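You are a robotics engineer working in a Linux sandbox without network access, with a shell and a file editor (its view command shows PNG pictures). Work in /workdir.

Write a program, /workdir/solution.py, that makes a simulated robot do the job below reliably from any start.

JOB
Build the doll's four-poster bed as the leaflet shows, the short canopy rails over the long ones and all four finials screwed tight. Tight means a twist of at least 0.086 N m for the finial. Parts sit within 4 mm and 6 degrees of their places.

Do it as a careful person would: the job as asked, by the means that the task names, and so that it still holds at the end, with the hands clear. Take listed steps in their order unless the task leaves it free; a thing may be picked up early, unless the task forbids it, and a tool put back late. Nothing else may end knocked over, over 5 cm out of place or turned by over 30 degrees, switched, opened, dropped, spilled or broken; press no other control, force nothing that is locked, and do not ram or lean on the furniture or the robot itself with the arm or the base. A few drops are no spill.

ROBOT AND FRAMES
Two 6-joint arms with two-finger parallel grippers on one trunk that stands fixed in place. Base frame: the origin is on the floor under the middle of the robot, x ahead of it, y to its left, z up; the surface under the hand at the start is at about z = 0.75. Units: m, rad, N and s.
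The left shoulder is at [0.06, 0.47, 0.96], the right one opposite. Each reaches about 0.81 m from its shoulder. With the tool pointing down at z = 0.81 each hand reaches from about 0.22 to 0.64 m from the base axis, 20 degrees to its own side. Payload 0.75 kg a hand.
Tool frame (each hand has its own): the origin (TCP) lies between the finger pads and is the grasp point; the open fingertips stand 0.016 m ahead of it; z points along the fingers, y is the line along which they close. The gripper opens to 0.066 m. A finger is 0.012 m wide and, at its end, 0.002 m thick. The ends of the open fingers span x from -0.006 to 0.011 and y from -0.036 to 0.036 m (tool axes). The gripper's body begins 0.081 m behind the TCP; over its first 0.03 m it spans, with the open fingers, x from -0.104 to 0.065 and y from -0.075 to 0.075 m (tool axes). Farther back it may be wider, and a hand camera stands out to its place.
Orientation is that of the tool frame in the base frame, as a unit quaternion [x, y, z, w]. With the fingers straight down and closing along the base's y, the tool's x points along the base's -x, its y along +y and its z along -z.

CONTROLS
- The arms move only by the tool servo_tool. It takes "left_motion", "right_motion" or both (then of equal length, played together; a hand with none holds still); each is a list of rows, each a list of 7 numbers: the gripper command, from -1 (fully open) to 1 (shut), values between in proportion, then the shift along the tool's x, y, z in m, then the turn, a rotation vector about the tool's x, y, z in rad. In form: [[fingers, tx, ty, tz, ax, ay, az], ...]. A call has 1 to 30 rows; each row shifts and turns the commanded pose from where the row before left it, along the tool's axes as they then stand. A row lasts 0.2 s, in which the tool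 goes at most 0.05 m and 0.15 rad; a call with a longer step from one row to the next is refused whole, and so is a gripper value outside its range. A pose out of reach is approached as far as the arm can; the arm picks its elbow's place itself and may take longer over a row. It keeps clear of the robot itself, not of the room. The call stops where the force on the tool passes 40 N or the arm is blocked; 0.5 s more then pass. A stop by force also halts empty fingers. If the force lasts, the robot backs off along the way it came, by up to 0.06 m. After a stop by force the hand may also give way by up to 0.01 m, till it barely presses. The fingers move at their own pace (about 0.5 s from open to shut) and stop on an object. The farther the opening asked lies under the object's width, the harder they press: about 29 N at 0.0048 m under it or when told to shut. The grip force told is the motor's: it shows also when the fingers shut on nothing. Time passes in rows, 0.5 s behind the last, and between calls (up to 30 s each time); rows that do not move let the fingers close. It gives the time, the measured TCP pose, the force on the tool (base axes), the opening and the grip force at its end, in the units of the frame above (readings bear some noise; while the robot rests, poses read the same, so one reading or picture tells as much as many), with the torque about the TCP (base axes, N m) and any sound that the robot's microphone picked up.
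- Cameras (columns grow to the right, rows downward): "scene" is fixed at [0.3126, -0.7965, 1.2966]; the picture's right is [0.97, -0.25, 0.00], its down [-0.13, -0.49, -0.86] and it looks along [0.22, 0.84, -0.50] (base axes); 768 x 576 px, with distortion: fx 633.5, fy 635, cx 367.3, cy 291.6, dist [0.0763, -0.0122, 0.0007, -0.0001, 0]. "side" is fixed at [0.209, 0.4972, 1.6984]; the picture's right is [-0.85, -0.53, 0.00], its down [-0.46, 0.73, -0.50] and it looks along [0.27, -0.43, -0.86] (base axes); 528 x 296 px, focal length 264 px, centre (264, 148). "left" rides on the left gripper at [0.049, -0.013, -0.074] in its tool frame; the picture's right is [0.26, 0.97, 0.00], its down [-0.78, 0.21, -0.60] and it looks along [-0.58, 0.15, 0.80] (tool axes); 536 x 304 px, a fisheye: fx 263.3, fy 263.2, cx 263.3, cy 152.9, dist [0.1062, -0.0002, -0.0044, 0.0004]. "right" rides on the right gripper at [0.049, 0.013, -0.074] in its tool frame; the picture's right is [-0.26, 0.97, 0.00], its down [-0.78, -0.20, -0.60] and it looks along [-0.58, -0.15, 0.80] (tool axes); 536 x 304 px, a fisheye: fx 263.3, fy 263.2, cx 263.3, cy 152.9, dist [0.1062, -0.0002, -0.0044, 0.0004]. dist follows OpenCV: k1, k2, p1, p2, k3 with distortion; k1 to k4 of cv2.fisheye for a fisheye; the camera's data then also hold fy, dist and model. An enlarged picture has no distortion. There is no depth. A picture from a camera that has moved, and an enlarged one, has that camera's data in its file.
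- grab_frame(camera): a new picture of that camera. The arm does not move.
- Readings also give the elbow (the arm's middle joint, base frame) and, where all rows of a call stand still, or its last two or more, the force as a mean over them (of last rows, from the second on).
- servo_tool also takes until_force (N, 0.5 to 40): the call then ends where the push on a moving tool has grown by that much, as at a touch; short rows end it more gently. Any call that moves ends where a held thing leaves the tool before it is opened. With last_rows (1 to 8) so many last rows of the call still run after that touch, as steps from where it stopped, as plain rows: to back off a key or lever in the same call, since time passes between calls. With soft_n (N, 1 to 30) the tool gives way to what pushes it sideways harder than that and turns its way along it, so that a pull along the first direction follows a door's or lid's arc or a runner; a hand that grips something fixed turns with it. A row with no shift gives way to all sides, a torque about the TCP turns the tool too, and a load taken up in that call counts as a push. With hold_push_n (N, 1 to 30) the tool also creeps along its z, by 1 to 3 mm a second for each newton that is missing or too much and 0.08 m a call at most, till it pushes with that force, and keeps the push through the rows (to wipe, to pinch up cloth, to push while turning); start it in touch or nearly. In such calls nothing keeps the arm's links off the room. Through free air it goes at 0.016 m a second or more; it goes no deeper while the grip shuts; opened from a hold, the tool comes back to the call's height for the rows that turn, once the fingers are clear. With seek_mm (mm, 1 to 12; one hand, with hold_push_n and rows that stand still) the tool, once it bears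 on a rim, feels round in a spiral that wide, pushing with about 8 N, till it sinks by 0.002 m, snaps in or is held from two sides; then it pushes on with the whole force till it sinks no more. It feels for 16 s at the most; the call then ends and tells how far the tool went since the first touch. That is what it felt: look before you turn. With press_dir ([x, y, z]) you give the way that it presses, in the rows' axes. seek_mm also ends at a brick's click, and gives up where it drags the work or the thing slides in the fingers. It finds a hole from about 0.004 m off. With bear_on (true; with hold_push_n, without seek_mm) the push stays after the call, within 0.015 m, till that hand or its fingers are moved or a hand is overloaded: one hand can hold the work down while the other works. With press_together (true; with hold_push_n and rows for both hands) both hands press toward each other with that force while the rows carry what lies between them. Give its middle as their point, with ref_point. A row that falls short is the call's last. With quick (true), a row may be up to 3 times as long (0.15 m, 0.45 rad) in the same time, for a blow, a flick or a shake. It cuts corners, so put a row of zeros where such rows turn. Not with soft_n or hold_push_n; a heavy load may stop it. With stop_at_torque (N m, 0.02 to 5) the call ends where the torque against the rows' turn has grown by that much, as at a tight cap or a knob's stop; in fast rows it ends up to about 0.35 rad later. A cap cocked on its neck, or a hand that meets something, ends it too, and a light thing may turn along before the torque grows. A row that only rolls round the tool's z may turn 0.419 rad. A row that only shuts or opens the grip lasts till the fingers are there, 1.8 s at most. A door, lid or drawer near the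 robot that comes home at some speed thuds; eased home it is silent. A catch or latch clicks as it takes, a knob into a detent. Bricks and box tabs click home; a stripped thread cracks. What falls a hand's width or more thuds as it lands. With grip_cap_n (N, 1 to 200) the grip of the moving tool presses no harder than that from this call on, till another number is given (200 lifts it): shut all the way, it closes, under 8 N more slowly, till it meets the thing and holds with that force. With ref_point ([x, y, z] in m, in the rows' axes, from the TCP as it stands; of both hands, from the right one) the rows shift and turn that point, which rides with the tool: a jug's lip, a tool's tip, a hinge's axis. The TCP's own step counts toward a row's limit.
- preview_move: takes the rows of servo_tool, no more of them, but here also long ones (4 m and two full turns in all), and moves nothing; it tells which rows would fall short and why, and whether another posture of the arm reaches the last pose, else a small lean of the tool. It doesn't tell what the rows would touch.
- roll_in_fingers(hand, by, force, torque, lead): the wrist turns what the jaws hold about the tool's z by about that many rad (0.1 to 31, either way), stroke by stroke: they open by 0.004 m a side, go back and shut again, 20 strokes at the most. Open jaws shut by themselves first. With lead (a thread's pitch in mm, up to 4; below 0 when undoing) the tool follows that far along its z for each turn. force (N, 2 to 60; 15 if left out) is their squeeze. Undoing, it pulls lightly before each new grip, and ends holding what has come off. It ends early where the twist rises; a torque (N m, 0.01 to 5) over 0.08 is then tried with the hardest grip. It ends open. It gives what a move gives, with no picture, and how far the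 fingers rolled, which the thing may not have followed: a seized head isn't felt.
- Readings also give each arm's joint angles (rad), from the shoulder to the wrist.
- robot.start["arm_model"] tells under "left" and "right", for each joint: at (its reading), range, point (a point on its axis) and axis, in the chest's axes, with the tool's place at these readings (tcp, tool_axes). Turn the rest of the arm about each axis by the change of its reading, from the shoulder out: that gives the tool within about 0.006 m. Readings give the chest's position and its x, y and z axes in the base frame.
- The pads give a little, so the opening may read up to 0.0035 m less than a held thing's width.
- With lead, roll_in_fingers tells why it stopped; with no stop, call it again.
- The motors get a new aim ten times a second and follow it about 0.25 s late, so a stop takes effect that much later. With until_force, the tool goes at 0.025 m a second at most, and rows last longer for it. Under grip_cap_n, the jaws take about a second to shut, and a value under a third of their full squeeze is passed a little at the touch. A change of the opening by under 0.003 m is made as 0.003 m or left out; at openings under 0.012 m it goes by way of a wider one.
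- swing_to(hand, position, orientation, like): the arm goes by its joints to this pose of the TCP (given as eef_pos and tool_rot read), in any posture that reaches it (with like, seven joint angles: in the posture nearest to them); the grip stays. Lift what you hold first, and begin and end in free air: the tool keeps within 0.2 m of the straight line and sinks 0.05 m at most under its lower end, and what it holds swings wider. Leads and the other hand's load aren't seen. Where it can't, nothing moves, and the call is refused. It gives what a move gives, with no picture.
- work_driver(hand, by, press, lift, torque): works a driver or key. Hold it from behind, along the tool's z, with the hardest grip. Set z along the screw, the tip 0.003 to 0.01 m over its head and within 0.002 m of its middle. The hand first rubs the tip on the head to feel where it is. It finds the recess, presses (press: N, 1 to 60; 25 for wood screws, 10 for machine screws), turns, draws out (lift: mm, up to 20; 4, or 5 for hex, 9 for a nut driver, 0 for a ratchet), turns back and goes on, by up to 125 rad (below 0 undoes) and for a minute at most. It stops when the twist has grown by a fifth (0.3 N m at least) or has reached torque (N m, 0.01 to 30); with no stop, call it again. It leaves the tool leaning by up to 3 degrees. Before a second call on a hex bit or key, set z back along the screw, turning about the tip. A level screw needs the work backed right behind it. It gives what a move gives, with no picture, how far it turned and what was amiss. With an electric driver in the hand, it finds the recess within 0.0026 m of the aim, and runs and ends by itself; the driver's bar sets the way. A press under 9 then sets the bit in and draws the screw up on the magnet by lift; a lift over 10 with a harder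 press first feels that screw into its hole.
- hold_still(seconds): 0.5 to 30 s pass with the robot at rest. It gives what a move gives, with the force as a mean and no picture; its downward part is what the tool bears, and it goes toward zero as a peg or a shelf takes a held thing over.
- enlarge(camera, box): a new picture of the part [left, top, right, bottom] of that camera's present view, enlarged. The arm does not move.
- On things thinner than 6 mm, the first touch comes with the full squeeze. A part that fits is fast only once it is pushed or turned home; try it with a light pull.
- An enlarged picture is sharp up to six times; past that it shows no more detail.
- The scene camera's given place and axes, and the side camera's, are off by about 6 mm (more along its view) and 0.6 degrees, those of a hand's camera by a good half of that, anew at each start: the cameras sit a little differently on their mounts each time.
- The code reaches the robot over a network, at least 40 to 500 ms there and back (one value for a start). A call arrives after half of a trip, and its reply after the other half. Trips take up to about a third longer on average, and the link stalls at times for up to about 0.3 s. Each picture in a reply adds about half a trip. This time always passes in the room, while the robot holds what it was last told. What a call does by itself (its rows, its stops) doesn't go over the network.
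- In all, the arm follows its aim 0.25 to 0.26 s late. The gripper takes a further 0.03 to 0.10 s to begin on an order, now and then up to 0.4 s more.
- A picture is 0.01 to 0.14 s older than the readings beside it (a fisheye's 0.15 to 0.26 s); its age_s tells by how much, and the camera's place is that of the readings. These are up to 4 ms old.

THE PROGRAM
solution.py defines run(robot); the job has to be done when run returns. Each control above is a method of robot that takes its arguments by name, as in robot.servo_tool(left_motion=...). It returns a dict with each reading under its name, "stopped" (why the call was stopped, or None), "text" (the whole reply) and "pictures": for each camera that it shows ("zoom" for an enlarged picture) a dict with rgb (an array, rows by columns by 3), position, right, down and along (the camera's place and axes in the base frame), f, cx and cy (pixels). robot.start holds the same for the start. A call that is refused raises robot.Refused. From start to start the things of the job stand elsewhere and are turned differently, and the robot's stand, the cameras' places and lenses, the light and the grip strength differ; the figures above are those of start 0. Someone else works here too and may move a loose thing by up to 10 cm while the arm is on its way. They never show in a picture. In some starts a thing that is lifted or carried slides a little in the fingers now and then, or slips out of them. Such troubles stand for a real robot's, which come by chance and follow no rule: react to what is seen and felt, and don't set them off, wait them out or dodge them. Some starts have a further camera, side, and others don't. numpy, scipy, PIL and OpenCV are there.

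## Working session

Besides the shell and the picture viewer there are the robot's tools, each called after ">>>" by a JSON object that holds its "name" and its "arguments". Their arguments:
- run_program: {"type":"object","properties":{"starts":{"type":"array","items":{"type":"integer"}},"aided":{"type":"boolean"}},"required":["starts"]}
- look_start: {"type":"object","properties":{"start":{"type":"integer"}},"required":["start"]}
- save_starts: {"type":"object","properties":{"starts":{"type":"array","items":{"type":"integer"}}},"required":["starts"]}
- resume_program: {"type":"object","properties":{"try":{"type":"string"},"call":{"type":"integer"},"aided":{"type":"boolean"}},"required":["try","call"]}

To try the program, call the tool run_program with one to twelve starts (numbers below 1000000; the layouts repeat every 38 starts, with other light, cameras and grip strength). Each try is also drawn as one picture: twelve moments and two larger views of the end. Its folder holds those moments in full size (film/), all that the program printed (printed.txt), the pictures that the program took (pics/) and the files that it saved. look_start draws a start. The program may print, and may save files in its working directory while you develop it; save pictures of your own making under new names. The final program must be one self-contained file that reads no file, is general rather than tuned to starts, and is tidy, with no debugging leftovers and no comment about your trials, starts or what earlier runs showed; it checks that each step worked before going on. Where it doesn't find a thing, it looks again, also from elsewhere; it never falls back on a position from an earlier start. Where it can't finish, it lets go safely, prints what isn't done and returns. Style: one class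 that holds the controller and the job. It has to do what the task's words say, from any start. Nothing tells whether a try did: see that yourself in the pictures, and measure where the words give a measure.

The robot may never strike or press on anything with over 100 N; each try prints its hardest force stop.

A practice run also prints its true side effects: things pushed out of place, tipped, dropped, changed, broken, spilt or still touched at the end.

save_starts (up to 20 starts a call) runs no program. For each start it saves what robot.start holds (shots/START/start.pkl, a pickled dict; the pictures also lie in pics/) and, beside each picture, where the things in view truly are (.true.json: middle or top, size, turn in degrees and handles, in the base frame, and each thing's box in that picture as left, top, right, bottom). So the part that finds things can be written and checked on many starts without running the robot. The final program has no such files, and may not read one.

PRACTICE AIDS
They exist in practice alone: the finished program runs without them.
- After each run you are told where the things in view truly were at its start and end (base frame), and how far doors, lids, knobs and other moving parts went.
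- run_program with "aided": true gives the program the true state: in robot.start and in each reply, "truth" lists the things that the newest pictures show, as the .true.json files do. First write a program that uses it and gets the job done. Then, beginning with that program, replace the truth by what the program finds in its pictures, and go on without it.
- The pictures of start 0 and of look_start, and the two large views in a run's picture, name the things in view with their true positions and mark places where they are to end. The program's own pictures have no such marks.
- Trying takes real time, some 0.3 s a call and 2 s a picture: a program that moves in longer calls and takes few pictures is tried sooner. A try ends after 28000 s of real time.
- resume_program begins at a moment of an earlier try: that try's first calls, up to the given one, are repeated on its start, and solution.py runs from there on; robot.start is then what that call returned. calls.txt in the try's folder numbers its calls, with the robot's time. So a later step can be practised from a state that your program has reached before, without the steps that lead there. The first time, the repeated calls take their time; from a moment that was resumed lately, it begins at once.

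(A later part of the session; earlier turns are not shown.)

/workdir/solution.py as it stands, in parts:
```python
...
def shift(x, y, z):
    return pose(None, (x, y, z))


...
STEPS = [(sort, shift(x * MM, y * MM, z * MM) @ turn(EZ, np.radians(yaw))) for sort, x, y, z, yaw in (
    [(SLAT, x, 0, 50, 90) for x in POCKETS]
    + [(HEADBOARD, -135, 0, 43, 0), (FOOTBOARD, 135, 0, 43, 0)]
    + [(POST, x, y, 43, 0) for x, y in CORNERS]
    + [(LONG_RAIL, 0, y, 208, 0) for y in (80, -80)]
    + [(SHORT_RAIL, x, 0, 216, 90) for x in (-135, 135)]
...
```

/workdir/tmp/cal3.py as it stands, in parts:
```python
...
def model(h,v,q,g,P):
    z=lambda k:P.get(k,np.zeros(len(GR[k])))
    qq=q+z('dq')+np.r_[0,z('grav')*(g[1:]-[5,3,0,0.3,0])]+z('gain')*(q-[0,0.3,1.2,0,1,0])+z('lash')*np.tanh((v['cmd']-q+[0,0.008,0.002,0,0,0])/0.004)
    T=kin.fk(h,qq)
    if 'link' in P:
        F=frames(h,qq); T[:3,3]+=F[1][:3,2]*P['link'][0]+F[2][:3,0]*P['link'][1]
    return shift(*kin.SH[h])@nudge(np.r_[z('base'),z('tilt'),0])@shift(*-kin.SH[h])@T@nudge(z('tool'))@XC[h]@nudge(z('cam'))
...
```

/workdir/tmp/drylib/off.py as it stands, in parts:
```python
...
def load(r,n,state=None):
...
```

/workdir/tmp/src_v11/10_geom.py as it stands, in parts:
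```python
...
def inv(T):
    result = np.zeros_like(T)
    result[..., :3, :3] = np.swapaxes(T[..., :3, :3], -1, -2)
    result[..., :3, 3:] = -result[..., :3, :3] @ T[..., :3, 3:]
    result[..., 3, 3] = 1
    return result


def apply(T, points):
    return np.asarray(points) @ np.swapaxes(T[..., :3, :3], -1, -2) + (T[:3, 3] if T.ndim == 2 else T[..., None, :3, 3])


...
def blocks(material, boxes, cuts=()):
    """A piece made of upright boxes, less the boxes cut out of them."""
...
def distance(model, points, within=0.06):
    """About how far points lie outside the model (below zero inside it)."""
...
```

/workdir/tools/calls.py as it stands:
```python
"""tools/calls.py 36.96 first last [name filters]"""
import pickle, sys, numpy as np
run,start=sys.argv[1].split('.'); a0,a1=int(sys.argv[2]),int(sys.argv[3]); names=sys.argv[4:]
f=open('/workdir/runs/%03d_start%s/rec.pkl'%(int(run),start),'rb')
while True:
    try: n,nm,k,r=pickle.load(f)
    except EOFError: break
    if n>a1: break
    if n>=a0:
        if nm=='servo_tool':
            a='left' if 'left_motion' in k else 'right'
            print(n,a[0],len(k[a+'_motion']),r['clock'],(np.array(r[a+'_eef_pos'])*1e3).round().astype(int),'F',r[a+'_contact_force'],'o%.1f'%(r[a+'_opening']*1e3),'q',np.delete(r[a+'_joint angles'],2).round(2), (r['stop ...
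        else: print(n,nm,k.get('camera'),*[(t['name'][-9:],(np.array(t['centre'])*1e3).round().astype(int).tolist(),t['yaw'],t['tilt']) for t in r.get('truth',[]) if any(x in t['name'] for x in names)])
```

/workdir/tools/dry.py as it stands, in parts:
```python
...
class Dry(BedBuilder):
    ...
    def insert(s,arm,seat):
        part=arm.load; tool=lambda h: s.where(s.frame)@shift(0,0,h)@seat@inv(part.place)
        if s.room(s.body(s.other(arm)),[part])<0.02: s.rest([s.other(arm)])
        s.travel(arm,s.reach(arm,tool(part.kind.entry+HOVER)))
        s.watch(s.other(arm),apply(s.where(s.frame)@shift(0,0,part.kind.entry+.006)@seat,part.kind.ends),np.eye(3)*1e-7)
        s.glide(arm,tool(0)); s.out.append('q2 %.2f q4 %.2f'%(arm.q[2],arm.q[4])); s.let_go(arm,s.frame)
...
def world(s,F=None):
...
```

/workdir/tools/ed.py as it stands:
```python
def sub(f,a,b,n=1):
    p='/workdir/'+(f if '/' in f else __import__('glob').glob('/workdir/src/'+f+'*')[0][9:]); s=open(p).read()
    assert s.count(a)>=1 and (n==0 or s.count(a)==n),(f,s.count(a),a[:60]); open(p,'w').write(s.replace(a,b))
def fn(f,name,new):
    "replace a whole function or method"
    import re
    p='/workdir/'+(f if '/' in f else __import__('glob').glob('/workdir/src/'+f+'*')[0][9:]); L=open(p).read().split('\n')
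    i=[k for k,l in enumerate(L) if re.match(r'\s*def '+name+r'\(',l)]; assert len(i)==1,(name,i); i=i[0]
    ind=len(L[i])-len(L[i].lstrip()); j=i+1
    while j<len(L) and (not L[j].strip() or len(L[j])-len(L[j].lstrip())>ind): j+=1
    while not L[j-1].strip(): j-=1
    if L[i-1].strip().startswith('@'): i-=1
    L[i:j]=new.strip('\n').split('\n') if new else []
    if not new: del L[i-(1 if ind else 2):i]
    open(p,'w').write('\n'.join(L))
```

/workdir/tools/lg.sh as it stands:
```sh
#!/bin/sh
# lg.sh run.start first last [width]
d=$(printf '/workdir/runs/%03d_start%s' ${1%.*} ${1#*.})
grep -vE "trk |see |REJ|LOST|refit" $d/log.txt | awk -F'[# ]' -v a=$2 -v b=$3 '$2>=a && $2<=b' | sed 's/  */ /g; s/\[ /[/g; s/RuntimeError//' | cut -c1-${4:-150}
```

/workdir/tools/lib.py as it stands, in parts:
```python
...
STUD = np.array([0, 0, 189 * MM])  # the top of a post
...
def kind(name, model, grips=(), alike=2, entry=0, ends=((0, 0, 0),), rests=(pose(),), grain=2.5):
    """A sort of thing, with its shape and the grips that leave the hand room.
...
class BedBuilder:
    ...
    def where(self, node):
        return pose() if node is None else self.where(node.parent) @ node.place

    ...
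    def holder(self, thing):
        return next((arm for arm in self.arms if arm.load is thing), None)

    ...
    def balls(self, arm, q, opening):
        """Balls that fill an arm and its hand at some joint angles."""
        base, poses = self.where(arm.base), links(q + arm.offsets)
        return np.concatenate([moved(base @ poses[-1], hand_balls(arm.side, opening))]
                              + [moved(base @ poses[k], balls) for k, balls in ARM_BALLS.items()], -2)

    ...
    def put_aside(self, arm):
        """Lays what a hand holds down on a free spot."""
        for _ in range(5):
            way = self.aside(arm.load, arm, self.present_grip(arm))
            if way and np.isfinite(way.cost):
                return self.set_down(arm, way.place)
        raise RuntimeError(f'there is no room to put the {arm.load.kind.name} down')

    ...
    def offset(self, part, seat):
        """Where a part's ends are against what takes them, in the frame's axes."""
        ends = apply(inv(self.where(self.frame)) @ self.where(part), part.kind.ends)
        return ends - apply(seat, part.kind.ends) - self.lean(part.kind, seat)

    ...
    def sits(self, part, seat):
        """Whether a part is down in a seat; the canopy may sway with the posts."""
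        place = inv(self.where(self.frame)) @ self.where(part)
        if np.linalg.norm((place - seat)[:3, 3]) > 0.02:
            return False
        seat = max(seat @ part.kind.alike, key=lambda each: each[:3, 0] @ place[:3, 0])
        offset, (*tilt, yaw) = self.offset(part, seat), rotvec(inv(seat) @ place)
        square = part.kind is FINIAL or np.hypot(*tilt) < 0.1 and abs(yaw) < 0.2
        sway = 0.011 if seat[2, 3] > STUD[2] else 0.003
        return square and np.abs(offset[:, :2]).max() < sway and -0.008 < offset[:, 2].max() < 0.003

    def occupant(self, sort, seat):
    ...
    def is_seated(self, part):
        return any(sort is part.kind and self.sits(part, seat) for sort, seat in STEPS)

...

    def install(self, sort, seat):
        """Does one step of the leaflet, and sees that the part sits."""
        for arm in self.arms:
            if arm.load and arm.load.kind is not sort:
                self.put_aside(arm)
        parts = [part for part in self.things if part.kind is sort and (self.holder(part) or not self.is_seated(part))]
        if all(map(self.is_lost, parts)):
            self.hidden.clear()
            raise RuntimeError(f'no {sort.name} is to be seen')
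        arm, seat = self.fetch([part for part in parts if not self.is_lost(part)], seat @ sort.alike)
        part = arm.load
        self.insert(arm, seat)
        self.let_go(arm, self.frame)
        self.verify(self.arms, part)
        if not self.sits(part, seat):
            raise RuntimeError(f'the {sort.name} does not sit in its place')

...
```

```bash
cd /workdir && python tools/calls.py 41.71 497 560 rail | grep enlarge | cut -c1-260 | awk 'NR%2==1'; echo; python tools/calls.py 41.68 536 572 rail | grep enlarge | cut -c1-260 | awk 'NR%2==1'
```

```text
498 enlarge left ('nopy rail', [307, -56, 770], -92.0, 0) ('nopy rail', [555, 242, 770], -89.0, 0) ('nopy rail', [614, -44, 962], -93.0, 0) ('nopy rail', [609, 242, 770], -89.0, 0)
500 enlarge right ('nopy rail', [307, -56, 770], -92.0, 0) ('nopy rail', [555, 242, 770], -89.0, 0) ('nopy rail', [614, -44, 962], -93.0, 0) ('nopy rail', [609, 242, 770], -89.0, 0)
503 enlarge left ('nopy rail', [307, -56, 770], -92.0, 0) ('nopy rail', [555, 242, 770], -89.0, 0) ('nopy rail', [614, -43, 962], -93.0, 1) ('nopy rail', [609, 242, 770], -89.0, 0)
505 enlarge right ('nopy rail', [307, -56, 770], -92.0, 0) ('nopy rail', [555, 242, 770], -89.0, 0) ('nopy rail', [614, -43, 962], -93.0, 1) ('nopy rail', [609, 242, 770], -89.0, 0)
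508 enlarge left ('nopy rail', [307, -56, 770], -92.0, 0) ('nopy rail', [555, 242, 770], -89.0, 0) ('nopy rail', [614, -42, 962], -92.0, 1) ('nopy rail', [609, 242, 770], -89.0, 0)
510 enlarge right ('nopy rail', [307, -56, 770], -92.0, 0) ('nopy rail', [555, 242, 770], -89.0, 0) ('nopy rail', [614, -42, 962], -92.0, 1) ('nopy rail', [609, 242, 770], -89.0, 0)
515 enlarge left ('nopy rail', [307, -56, 770], -92.0, 0) ('nopy rail', [555, 242, 770], -89.0, 0) ('nopy rail', [614, -45, 962], -92.0, 0) ('nopy rail', [609, 242, 770], -89.0, 0)
517 enlarge right ('nopy rail', [307, -56, 770], -92.0, 0) ('nopy rail', [555, 242, 770], -89.0, 0) ('nopy rail', [614, -45, 962], -92.0, 0) ('nopy rail', [609, 242, 770], -89.0, 0)
522 enlarge right ('nopy rail', [307, -56, 770], -92.0, 0) ('nopy rail', [555, 242, 770], -89.0, 0) ('nopy rail', [614, -45, 962], -92.0, 0) ('nopy rail', [609, 242, 770], -89.0, 0)
526 enlarge right ('nopy rail', [307, -56, 770], -92.0, 0) ('nopy rail', [555, 242, 770], -89.0, 0) ('nopy rail', [614, -45, 962], -92.0, 0) ('nopy rail', [609, 242, 770], -89.0, 0)
530 enlarge right ('nopy rail', [307, -56, 770], -92.0, 0) ('nopy rail', [555, 242, 770], -89.0, 0) ('nopy rail', [614, -45, 962], -92.0, 0) ('nopy rail', [609, 242, 770], -89.0, 0)
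534 enlarge right ('nopy rail', [307, -56, 770], -92.0, 0) ('nopy rail', [555, 242, 770], -89.0, 0) ('nopy rail', [614, -45, 962], -92.0, 0) ('nopy rail', [609, 242, 770], -89.0, 0)
538 enlarge left ('nopy rail', [307, -56, 770], -92.0, 0) ('nopy rail', [555, 242, 770], -89.0, 0) ('nopy rail', [614, -45, 962], -92.0, 0) ('nopy rail', [609, 242, 770], -89.0, 0)
547 enlarge right ('nopy rail', [438, 8, 1015], -62.0, 50) ('nopy rail', [555, 242, 770], -89.0, 0) ('nopy rail', [614, -45, 962], -92.0, 0) ('nopy rail', [609, 242, 770], -89.0, 0)
555 enlarge right ('nopy rail', [438, 7, 1015], -62.0, 49) ('nopy rail', [555, 242, 770], -89.0, 0) ('nopy rail', [614, -45, 962], -92.0, 0) ('nopy rail', [609, 242, 770], -89.0, 0)
559 enlarge right ('nopy rail', [615, -47, 1000], -93.0, 0) ('nopy rail', [555, 242, 770], -89.0, 0) ('nopy rail', [614, -45, 962], -92.0, 0) ('nopy rail', [609, 242, 770], -89.0, 0)

536 enlarge left ('nopy rail', [316, 66, 770], -87.0, 0) ('nopy rail', [553, 359, 770], -92.0, 0) ('nopy rail', [591, 64, 962], -87.0, 0) ('nopy rail', [607, 357, 770], -92.0, 0)
539 enlarge right ('nopy rail', [316, 66, 770], -87.0, 0) ('nopy rail', [553, 359, 770], -92.0, 0) ('nopy rail', [593, 63, 962], -87.0, 0) ('nopy rail', [607, 357, 770], -92.0, 0)
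542 enlarge right ('nopy rail', [316, 66, 770], -87.0, 0) ('nopy rail', [553, 359, 770], -92.0, 0) ('nopy rail', [594, 60, 962], -87.0, 0) ('nopy rail', [607, 357, 770], -92.0, 0)
544 enlarge left ('nopy rail', [316, 66, 770], -87.0, 0) ('nopy rail', [553, 359, 770], -92.0, 0) ('nopy rail', [594, 60, 962], -87.0, 0) ('nopy rail', [607, 357, 770], -92.0, 0)
549 enlarge right ('nopy rail', [316, 66, 770], -87.0, 0) ('nopy rail', [553, 359, 770], -92.0, 0) ('nopy rail', [592, 63, 962], -87.0, 0) ('nopy rail', [607, 357, 770], -92.0, 0)
554 enlarge left ('nopy rail', [316, 66, 770], -87.0, 0) ('nopy rail', [553, 359, 770], -92.0, 0) ('nopy rail', [592, 63, 962], -87.0, 0) ('nopy rail', [607, 357, 770], -92.0, 0)
558 enlarge left ('nopy rail', [316, 66, 770], -87.0, 0) ('nopy rail', [553, 359, 770], -92.0, 0) ('nopy rail', [592, 63, 962], -87.0, 0) ('nopy rail', [607, 357, 770], -92.0, 0)
562 enlarge right ('nopy rail', [316, 66, 770], -87.0, 0) ('nopy rail', [553, 359, 770], -92.0, 0) ('nopy rail', [592, 63, 962], -87.0, 0) ('nopy rail', [607, 357, 770], -92.0, 0)
566 enlarge right ('nopy rail', [316, 66, 770], -87.0, 0) ('nopy rail', [553, 359, 770], -92.0, 0) ('nopy rail', [592, 63, 962], -87.0, 0) ('nopy rail', [607, 357, 770], -92.0, 0)
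570 enlarge left ('nopy rail', [316, 66, 770], -87.0, 0) ('nopy rail', [553, 359, 770], -92.0, 0) ('nopy rail', [592, 63, 962], -87.0, 0) ('nopy rail', [607, 357, 770], -92.0, 0)
```

```bash
cd /workdir && grep -n -A12 "def crowding" src/*.py; grep -n -A22 "^def distance" src/*.py; grep -n "stop_at_torque\|def holder" src/*.py; python tools/calls.py 41.65 895 912 | cut -c1-230; tools/lg.sh 41.69 740 800 170; tools/lg.sh 41.68 720 760 170
```

```text
src/40_seeing.py:143:    def crowding(self, part, lift=0):
src/40_seeing.py-144-        """How deep a part, if raised a little, would lie in another thing; the trays have slots for all but finials."""
src/40_seeing.py-145-        balls = np.r_[part.kind.model.balls[:, :3], [part.kind.model.middle]]
src/40_seeing.py-146-        balls = np.pad(apply(shift(0, 0, lift) @ self.where(part), balls), ((0, 0), (0, 1)))
src/40_seeing.py-147-        return -self.room(balls, [part] + self.trays * (part.kind is not FINIAL) + self.keep_outs)
src/40_seeing.py-148-
src/40_seeing.py-149-    def corners(self, thing):
src/40_seeing.py-150-        return apply(self.where(thing), list(itertools.product(*thing.kind.model.bounds.T)))
src/40_seeing.py-151-
src/40_seeing.py-152-    def ground(self, points, things):
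src/40_seeing.py-153-        """The height of the table, or of the things on it, under some points."""
src/40_seeing.py-154-        above = np.r_[points[:, :2].mean(0), TABLE + 20]
src/40_seeing.py-155-        depth = self.cast(above, np.c_[points[:, :2], np.full(len(points), TABLE)] - above, things)[0]
src/10_geom.py:256:def distance(model, points, within=0.06):
src/10_geom.py-257-    """About how far points lie outside the model (below zero inside it)."""
src/10_geom.py-258-    result = np.linalg.norm(np.maximum(0, np.maximum(model.bounds[0] - points, points - model.bounds[1])), axis=1)
src/10_geom.py-259-    for near in batches(result < within):
src/10_geom.py-260-        height = model.planes[:, :3] @ points[near].T.astype(np.float32) + model.planes[:, 3:]
src/10_geom.py-261-        beyond = np.maximum.reduceat(height, model.firsts)
src/10_geom.py-262-        diagonal = np.sqrt(np.add.reduceat(np.maximum(height, 0) ** 2, model.firsts))
src/10_geom.py-263-        exact = np.where(model.boxes[:, None] & (beyond > 0), diagonal, beyond).min(0)
src/10_geom.py-264-        result[near] = np.where(result[near] > 0, np.maximum(exact, result[near]), exact)
src/10_geom.py-265-    return result
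src/40_seeing.py:230:    def holder(self, thing):
895 enlarge right
896 r 19 1618.3 [ 608 -218  993] F [-14.3, -12.2, 0.6] o20.6 q [ 0.66  0.75  0.83 -0.76  1.36  1.31] 
897 r 20 1624.1 [ 612 -224  995] F [-20.0, -3.5, -4.0] o32.6 q [ 0.19  0.76  0.81  0.77  1.38 -1.41] 
898 enlarge right
899 r 2 1625.9 [ 612 -224  993] F [5.9, 0.2, 5.7] o32.6 q [ 0.19  0.77  0.81  0.78  1.37 -1.41] 
900 r 2 1627.0 [ 613 -226  996] F [1.3, -0.1, -3.7] o32.6 q [ 0.19  0.76  0.81  0.77  1.37 -1.42] 
901 r 2 1628.2 [ 614 -224  995] F [-20.7, -2.9, -4.2] o32.6 q [ 0.19  0.77  0.79  0.77  1.38 -1.41] 
902 r 18 1633.3 [ 610 -218  992] F [-14.8, -11.5, -0.5] o20.1 q [ 0.65  0.76  0.82 -0.76  1.36  1.3 ] 
903 r 20 1639.1 [ 613 -225  993] F [-19.7, -2.4, -2.9] o33.1 q [ 0.19  0.76  0.82  0.77  1.37 -1.42] 
904 enlarge right
905 r 18 1643.1 [ 610 -227  997] F [5.2, 1.4, 2.1] o0.0 q [ 0.24  0.54  1.2   0.72  0.97 -1.2 ] stopped in row 5 (right hand): the held thing left the tool; the commanded pose 
906 r 1 1644.0 [ 610 -227  997] F [1.8, -0.1, -1.3] o0.0 q [ 0.24  0.54  1.2   0.72  0.97 -1.2 ] 
907 r 2 1645.4 [ 610 -227  997] F [1.1, 1.7, -1.3] o14.0 q [ 0.24  0.54  1.2   0.72  0.97 -1.2 ] 
908 r 5 1647.1 [ 594 -254 1032] F [15.3, 3.4, 0.5] o14.0 q [ 0.19  0.43  1.26  0.72  1.03 -1.21] 
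909 r 13 1650.5 [ 364 -409 1244] F [7.3, -0.5, 6.1] o14.0 q [ 0.19 -0.5   1.59  0.01  1.31 -0.01] 
910 r 8 1652.9 [ 396 -238 1127] F [-2.8, -2.8, 1.9] o65.7 q [ 0.49 -0.15  1.61  0.26  1.19 -0.17] 
911 enlarge right
912 r 4 1655.2 [ 402 -216 1115] F [-6.2, -6.2, -4.8] o65.7 q [ 0.57 -0.1   1.6   0.16  1.14 -0.2 ] 
#748 lower -2 [1. 1.6 7.5] -> [-0.5 0.2 -0.2] sd [2. 3.2 2.3] aside [0.]
#751 lower -3 [-0.5 0.2 -0.2] -> [-0.3 0.2 -0.3] sd [2. 3.6 2.2] aside [0.]
#756 DONE [0.5 -0.3 -0.5 -4.2 -3.4 3.7]
#756 === STEP 16 task18 fit a finial cpu 183 10:14:27
#756 pick right 27 (-7,-2,17 t45 w21)
#761 clasp right opening 19.8 of 21.0
#772 MISHAP ('the finial has slid in the fingers') install/install/insert
#772 === STEP re task19 recover cpu 187 10:14:31
#773 === STEP ta task20 take a hand away cpu 187 10:14:31
#774 === STEP ta task21 take a hand away cpu 187 10:14:31
#785 === STEP 16 task22 fit a finial cpu 190 10:14:35
#795 lower -2 [-1.3 1. 6.6] -> [0.2 -0.2 -0.2] sd [1.8 2.3 1.2] aside [0.]
#798 lower -3 [0.2 -0.2 -0.2] -> [0.1 0.2 0.1] sd [1.8 2.3 2.3] aside [0.]
#721 lower -3 [0.6 0. -0.1] -> [0.9 0.2 -0.3] sd [2.5 3.6 1.5] aside [0.]
#726 DONE [0.2 -0.6 -0.3 -2.5 -0.6 2.3]
#726 === STEP 15 task20 fit a finial cpu 185 10:09:51
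#726 pick right 26 (-9,-2,13 t70 w21)
#731 clasp right opening 19.4 of 21.0
#734 TEXT stopped in row 6 (right hand): the held thing left the tool; the commanded pose is now the measured one
#734 MISHAP ('the right arm fell short: stopped in row 6 (right hand): the held thing left the tool; the commanded pose is now the measured one') install/install/insert/c
#734 === STEP re task21 recover cpu 191 10:09:57
#735 LOSE finial 26 [418.1 -214.2 877.4]
#735 === STEP ta task22 take a hand away cpu 191 10:09:57
#739 === STEP ta task23 take a hand away cpu 191 10:09:57
#750 === STEP fi26 task24 find a finial cpu 194 10:10:00
#756 FOUND finial 26 [424.8 -223.6 781.2] up [-77. -58.3 -25.9]
#756 === STEP 15 task25 fit a finial cpu 197 10:10:03
#756 pick right 28 (0,0,20 t0 w21)
```

```bash
cd /workdir && python - <<'EOF'
import sys; sys.path.insert(0,'tools')
from ed import *
sub('80','''        sway = 0.011 if seat[2, 3] > STUD[2] else 0.003
        return square and np.abs(offset[:, :2]).max() < sway and -0.008 < offset[:, 2].max() < 0.003
''','''        sway, slack = (0.011, max(0.003, part.kind.entry / 4)) if seat[2, 3] > STUD[2] else (0.003, 0.003)
        return square and np.abs(offset[:, :2]).max() < sway and -0.008 < offset[:, 2].max() < slack
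''')
sub('80','''    def install(self, sort, seat):
        """Does one step of the leaflet, and sees that the part sits."""
        for arm in self.arms:
            if arm.load and arm.load.kind is not sort:
                self.put_aside(arm)
        parts = [part for part in self.things if part.kind is sort and (self.holder(part) or not self.is_seated(part))]
''','''    def blocks(self, part, seat):
        """Whether a part lies where another of its kind would have to go down into a seat."""
        way = inv(self.where(part)) @ self.where(self.frame) @ seat
        gap = distance(part.kind.model, apply(way, part.kind.model.balls[:, :3])).min()
        return not self.holder(part) and gap < part.kind.entry + 0.008

    def install(self, sort, seat):
        """Does one step of the leaflet, and sees that the part sits."""
        parts = [part for part in self.things if part.kind is sort and (self.holder(part) or not self.is_seated(part))]
        parts = [part for part in parts if self.blocks(part, seat)] or parts
        for arm in self.arms:
            if arm.load and arm.load not in parts:
                self.put_aside(arm)
''')
EOF
grep -n "class Record" -A8 src/10_geom.py; grep -n "^def blocks" src/*.py; cat tools/mk.sh; sed -n 1,200p tools/dry.py
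```

```text
src/10_geom.py:135:def blocks(material, boxes, cuts=()):
#!/bin/sh
# tools/mk.sh [dev/script.py]  -> solution.py (final if no script)
cd /workdir
if [ -n "$1" ]; then cat $(ls src/*.py | grep -v 90_run) dev/harness.py "$@" > solution.py; else cat src/*.py > solution.py; fi
cat $(ls src/*.py | grep -v 90_run) dev/harness.py > tools/lib.py
python3 -m py_compile solution.py && wc -l solution.py
# kinematic dry run of the planner on the known layouts: dry.py start...
import sys; sys.path.insert(0,'/workdir/tools')
from off import *
import json
class Fake:
    def __init__(s,st): s.start=st; s.calls=0; s.rows=0
class Dry(BedBuilder):
    def say(s,*a): pass
    def drive(s,arm,path,grip=None,**k):
        s.robot.calls+=1; s.robot.rows+=len(path)
        if grip is not None: arm.grip=arm.opening=grip
        if len(path):
            if not ((np.array(path)>JOINT_RANGE[0]-0.09)&(np.array(path)<JOINT_RANGE[1]+0.09)).all() and s.frame: s.out.append('RANGE! %s %s>%s'%('/'.join(f.name for f in traceback.extract_stack()[-4:-1]),(arm.q*100).astype(int),(path[-1]*100).astype(int)))
            arm.q=arm.aim=np.array(path[-1]); s.pose_joints(arm)
    def travel(s,arm,goal,grip=None): s.goal=goal; super().travel(arm,goal,grip)
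    def paced(s,arm,stops,grip=None):
        p=s.between(stops,0.01); g=s.clearance(arm,p,max(arm.opening,grip or 0)).min()
        if g<-0.005: s.out.append('DEEP! %.0f %s'%(g*1e3,'/'.join(f.name for f in traceback.extract_stack()[-6:-1])))
        if len(p)>250: s.out.append('LONG! %d %s'%(len(p),'/'.join(f.name for f in traceback.extract_stack()[-6:-1])))
        return super().paced(arm,stops)
    def clasp(s,arm,part,n): s.w=part.kind.widths[n]-.001; super().clasp(arm,part,n)
    def set_fingers(s,arm,o): arm.grip=o; arm.opening=o or s.w
    def shove(s,part): t=time.process_time(); w=min(s.pushes(part),key=lambda w:w.cost,default=None); s.out.append('shove %s %.1fs'%(w and (round(w.cost),w.arm.name,((w.end-w.start)[:3,3]*1e3).round()),time.process_time()-t))
    def inspect(s,*a,**k): return []
    def command(s,arm,aims,grip=None,**k):
        if grip is not None: arm.grip=arm.opening=grip
    def photograph(s,*a): return None
    def pick(s,arm,part,n): s.out.append('pick %s%s'%(arm.name[0],desc(part.kind,n))); super().pick(arm,part,n)
    def hand_over(s,g,t,part,n,place): s.out.append('over %s%s'%(t.name[0],desc(part.kind,n))); super().hand_over(g,t,part,n,place)
    def set_down(s,arm,place): part=arm.load; s.out.append('down %s up%.0f'%((place[:2,3]*100).round(),place[2,2])); super().set_down(arm,place); s.reset(part,None,place,1)
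    def insert(s,arm,seat):
        part=arm.load; tool=lambda h: s.where(s.frame)@shift(0,0,h)@seat@inv(part.place)
        if s.room(s.body(s.other(arm)),[part])<0.02: s.rest([s.other(arm)])
        s.travel(arm,s.reach(arm,tool(part.kind.entry+HOVER)))
        s.watch(s.other(arm),apply(s.where(s.frame)@shift(0,0,part.kind.entry+.006)@seat,part.kind.ends),np.eye(3)*1e-7)
        s.glide(arm,tool(0)); s.out.append('q2 %.2f q4 %.2f'%(arm.q[2],arm.q[4])); s.let_go(arm,s.frame)
def desc(k,n):
    g=k.grips[n]; p=apply(g,[.003,0,0])*1e3; return '(%d,%d,%d t%d w%d)'%(*p.round(),round(np.degrees(np.arccos(-g[2,2]))),k.spans[n]*1e3)
def world(s,F=None):
    lay=s%38; best={}
    st=pickle.load(open(f'/workdir/shots/{lay%20 if lay<26 else lay}/start.pkl','rb'))
    if 19<lay<26:
        for t in pickle.load(open(f'/workdir/keep/rec{lay}.pkl','rb'))[3]['truth']: best.setdefault(t['name'],[]).append(t)
    for f in glob.glob(f'/workdir/shots/{lay}/pics/*.true.json'):
        j=json.load(open(f)); j=j if isinstance(j,list) else j.get('things',j)
        for name in {t['name'] for t in j}:
            L=[t for t in j if t['name']==name]
            if len(L)>len(best.get(name,[])): best[name]=L
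    d=Dry(Fake(st)); d.out=[]; d.random=np.random.default_rng(s)
    P=lambda t: shift(*t['centre'][:2],TABLE)@turn(EZ,np.radians(-abs(t['yaw']) if t['yaw']<0 else t['yaw']-180))
    d.frame.place=P(best['doll bed frame'][0])
    for t,name in zip(d.trays,('long canopy rail','bed slat','doll bed headboard')):
        c=t.kind.contents[0][1][:2,3]; t.place=P(min(best[name],key=lambda t:t['centre'][0]))@shift(*-c,0)
    r=np.random.default_rng(s); n=0
    while n<4:
        p=apply(t.place,[r.uniform(-.15,.15),r.uniform(-.17,-.06),0]); g=d.ground(p+0.016*np.mgrid[-1:2,-1:2,0:1].reshape(3,-1).T,d.things)
        if np.ptp(g)<1e-3 and g[0]<.76: d.finials[n].place=shift(*p[:2],g[0])@turn(EZ,r.uniform(0,7))@FINIAL.rests[r.random()<.7]; n+=1
    for a in d.arms: a.q=a.aim=d.resting(a); d.pose_joints(a)
    return d
if __name__=='__main__':
  verbose='-v' in sys.argv
  for s in [int(a) for a in sys.argv[1:] if a!='-v']:
    d=world(s); T=time.process_time(); tot=[]
    for k,(sort,seat) in enumerate(STEPS):
        d.out=[]; t=time.process_time(); bad=False
        try: d.insert(*d.fetch([x for x in d.things if x.kind is sort and x.parent is not d.frame],seat@sort.alike))
        except RuntimeError as e:
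            Dev.dump(d,'dry%d_%d'%(s,k),goal=getattr(d,'goal',None)); d.out.append('FAIL %s %s'%(e,'/'.join(f.name for f in traceback.extract_tb(e.__traceback__)[1:]))); part=([a.load for a in d.arms if a.load]+[x for x in d.things if x.kind is sort and x.parent is not d.frame])[0]; d.reset(part,d.frame,seat,.1)
            for a in d.arms: a.load=None; a.q=d.resting(a); d.pose_joints(a)
        if k==17:
            for f in [x for x in d.things if x.kind is FINIAL]:
                try: a,g=d.widest_stroke(f); tot.append('%s%d/t%.0f'%(a.name[0],len(g),np.degrees(np.arccos(-g[0][2,2]))))
                except RuntimeError as e: tot.append('NONE')
            strokes=tot[-4:]
        tot+=d.out
        if verbose or any('FAIL' in o or '!' in o for o in d.out): print(' ',s,k,sort.name,*d.out,'%.1fs'%(time.process_time()-t))
    print(s,d.frame.place[:2,3]*1e3,'calls',d.robot.calls,'rows',d.robot.rows,'overs',sum(o[:4]=='over' for o in tot),'downs',sum(o[:4]=='down' for o in tot),'cpu %.0f'%(time.process_time()-T),*strokes,flush=True)
```

```bash
cd /workdir && python - <<'EOF'
import sys; sys.path.insert(0,'tools')
from ed import *
sub('80','def blocks(self, part, seat)','def obstructs(self, part, seat)')
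sub('80','if self.blocks(part, seat)','if self.obstructs(part, seat)')
EOF
tools/mk.sh; awk 'length>120' solution.py; cat > tmp/t_obs.py <<'EOF'
import sys; sys.path.insert(0,'/workdir/tools')
from dry import *
d=world(5)
for k in (0,4,6,10,12,14):
    sort,seat=STEPS[k]
    parts=[p for p in d.things if p.kind is sort]
    print(sort.name,'on tray',[bool(d.obstructs(p,seat)) for p in parts],end=' ')
    p=parts[0]; old=(p.parent,p.place)
    for dz in (0.004,sort.entry,sort.entry+0.01):
        p.parent,p.place=d.frame,shift(0.002,0.002,dz)@seat
        print(dz,bool(d.obstructs(p,seat)),bool(d.sits(p,seat)),[bool(d.obstructs(p,s)) for o,s in STEPS if o is sort][1:],end='; ')
    p.parent,p.place=old; print()
EOF
OPENBLAS_NUM_THREADS=1 python tmp/t_obs.py
```

```text
2166 solution.py
slat on tray [False, False, False, False] 0.004 True False [False, False, False]; 0.006 True False [False, False, False]; 0.016 True False [False, False, False]; 
headboard on tray [False] 0.004 True False []; 0.013000000000000001 True False []; 0.023 True False []; 
post on tray [False, False, False, False] 0.004 True False [False, False, False]; 0.017 True False [False, False, False]; 0.027000000000000003 True False [False, False, False]; 
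long rail on tray [False, False] 0.004 True True [False]; 0.024 True False [False]; 0.034 True False [False]; 
short rail on tray [False, False] 0.004 True True [False]; 0.016 True False [False]; 0.026000000000000002 True False [False]; 
finial on tray [False, False, False, False] 0.004 True False [False, False, False]; 0.0028 True True [False, False, False]; 0.0128 True False [False, False, False]; 
```

```bash
cd /workdir && rm -rf runs/041_start*/pics runs/041_start*/st runs/041_start*/ov && cp -r src tmp/src_v12 && cp solution.py keep/final_v12.py && du -sh runs
```

```text
779M	runs
```

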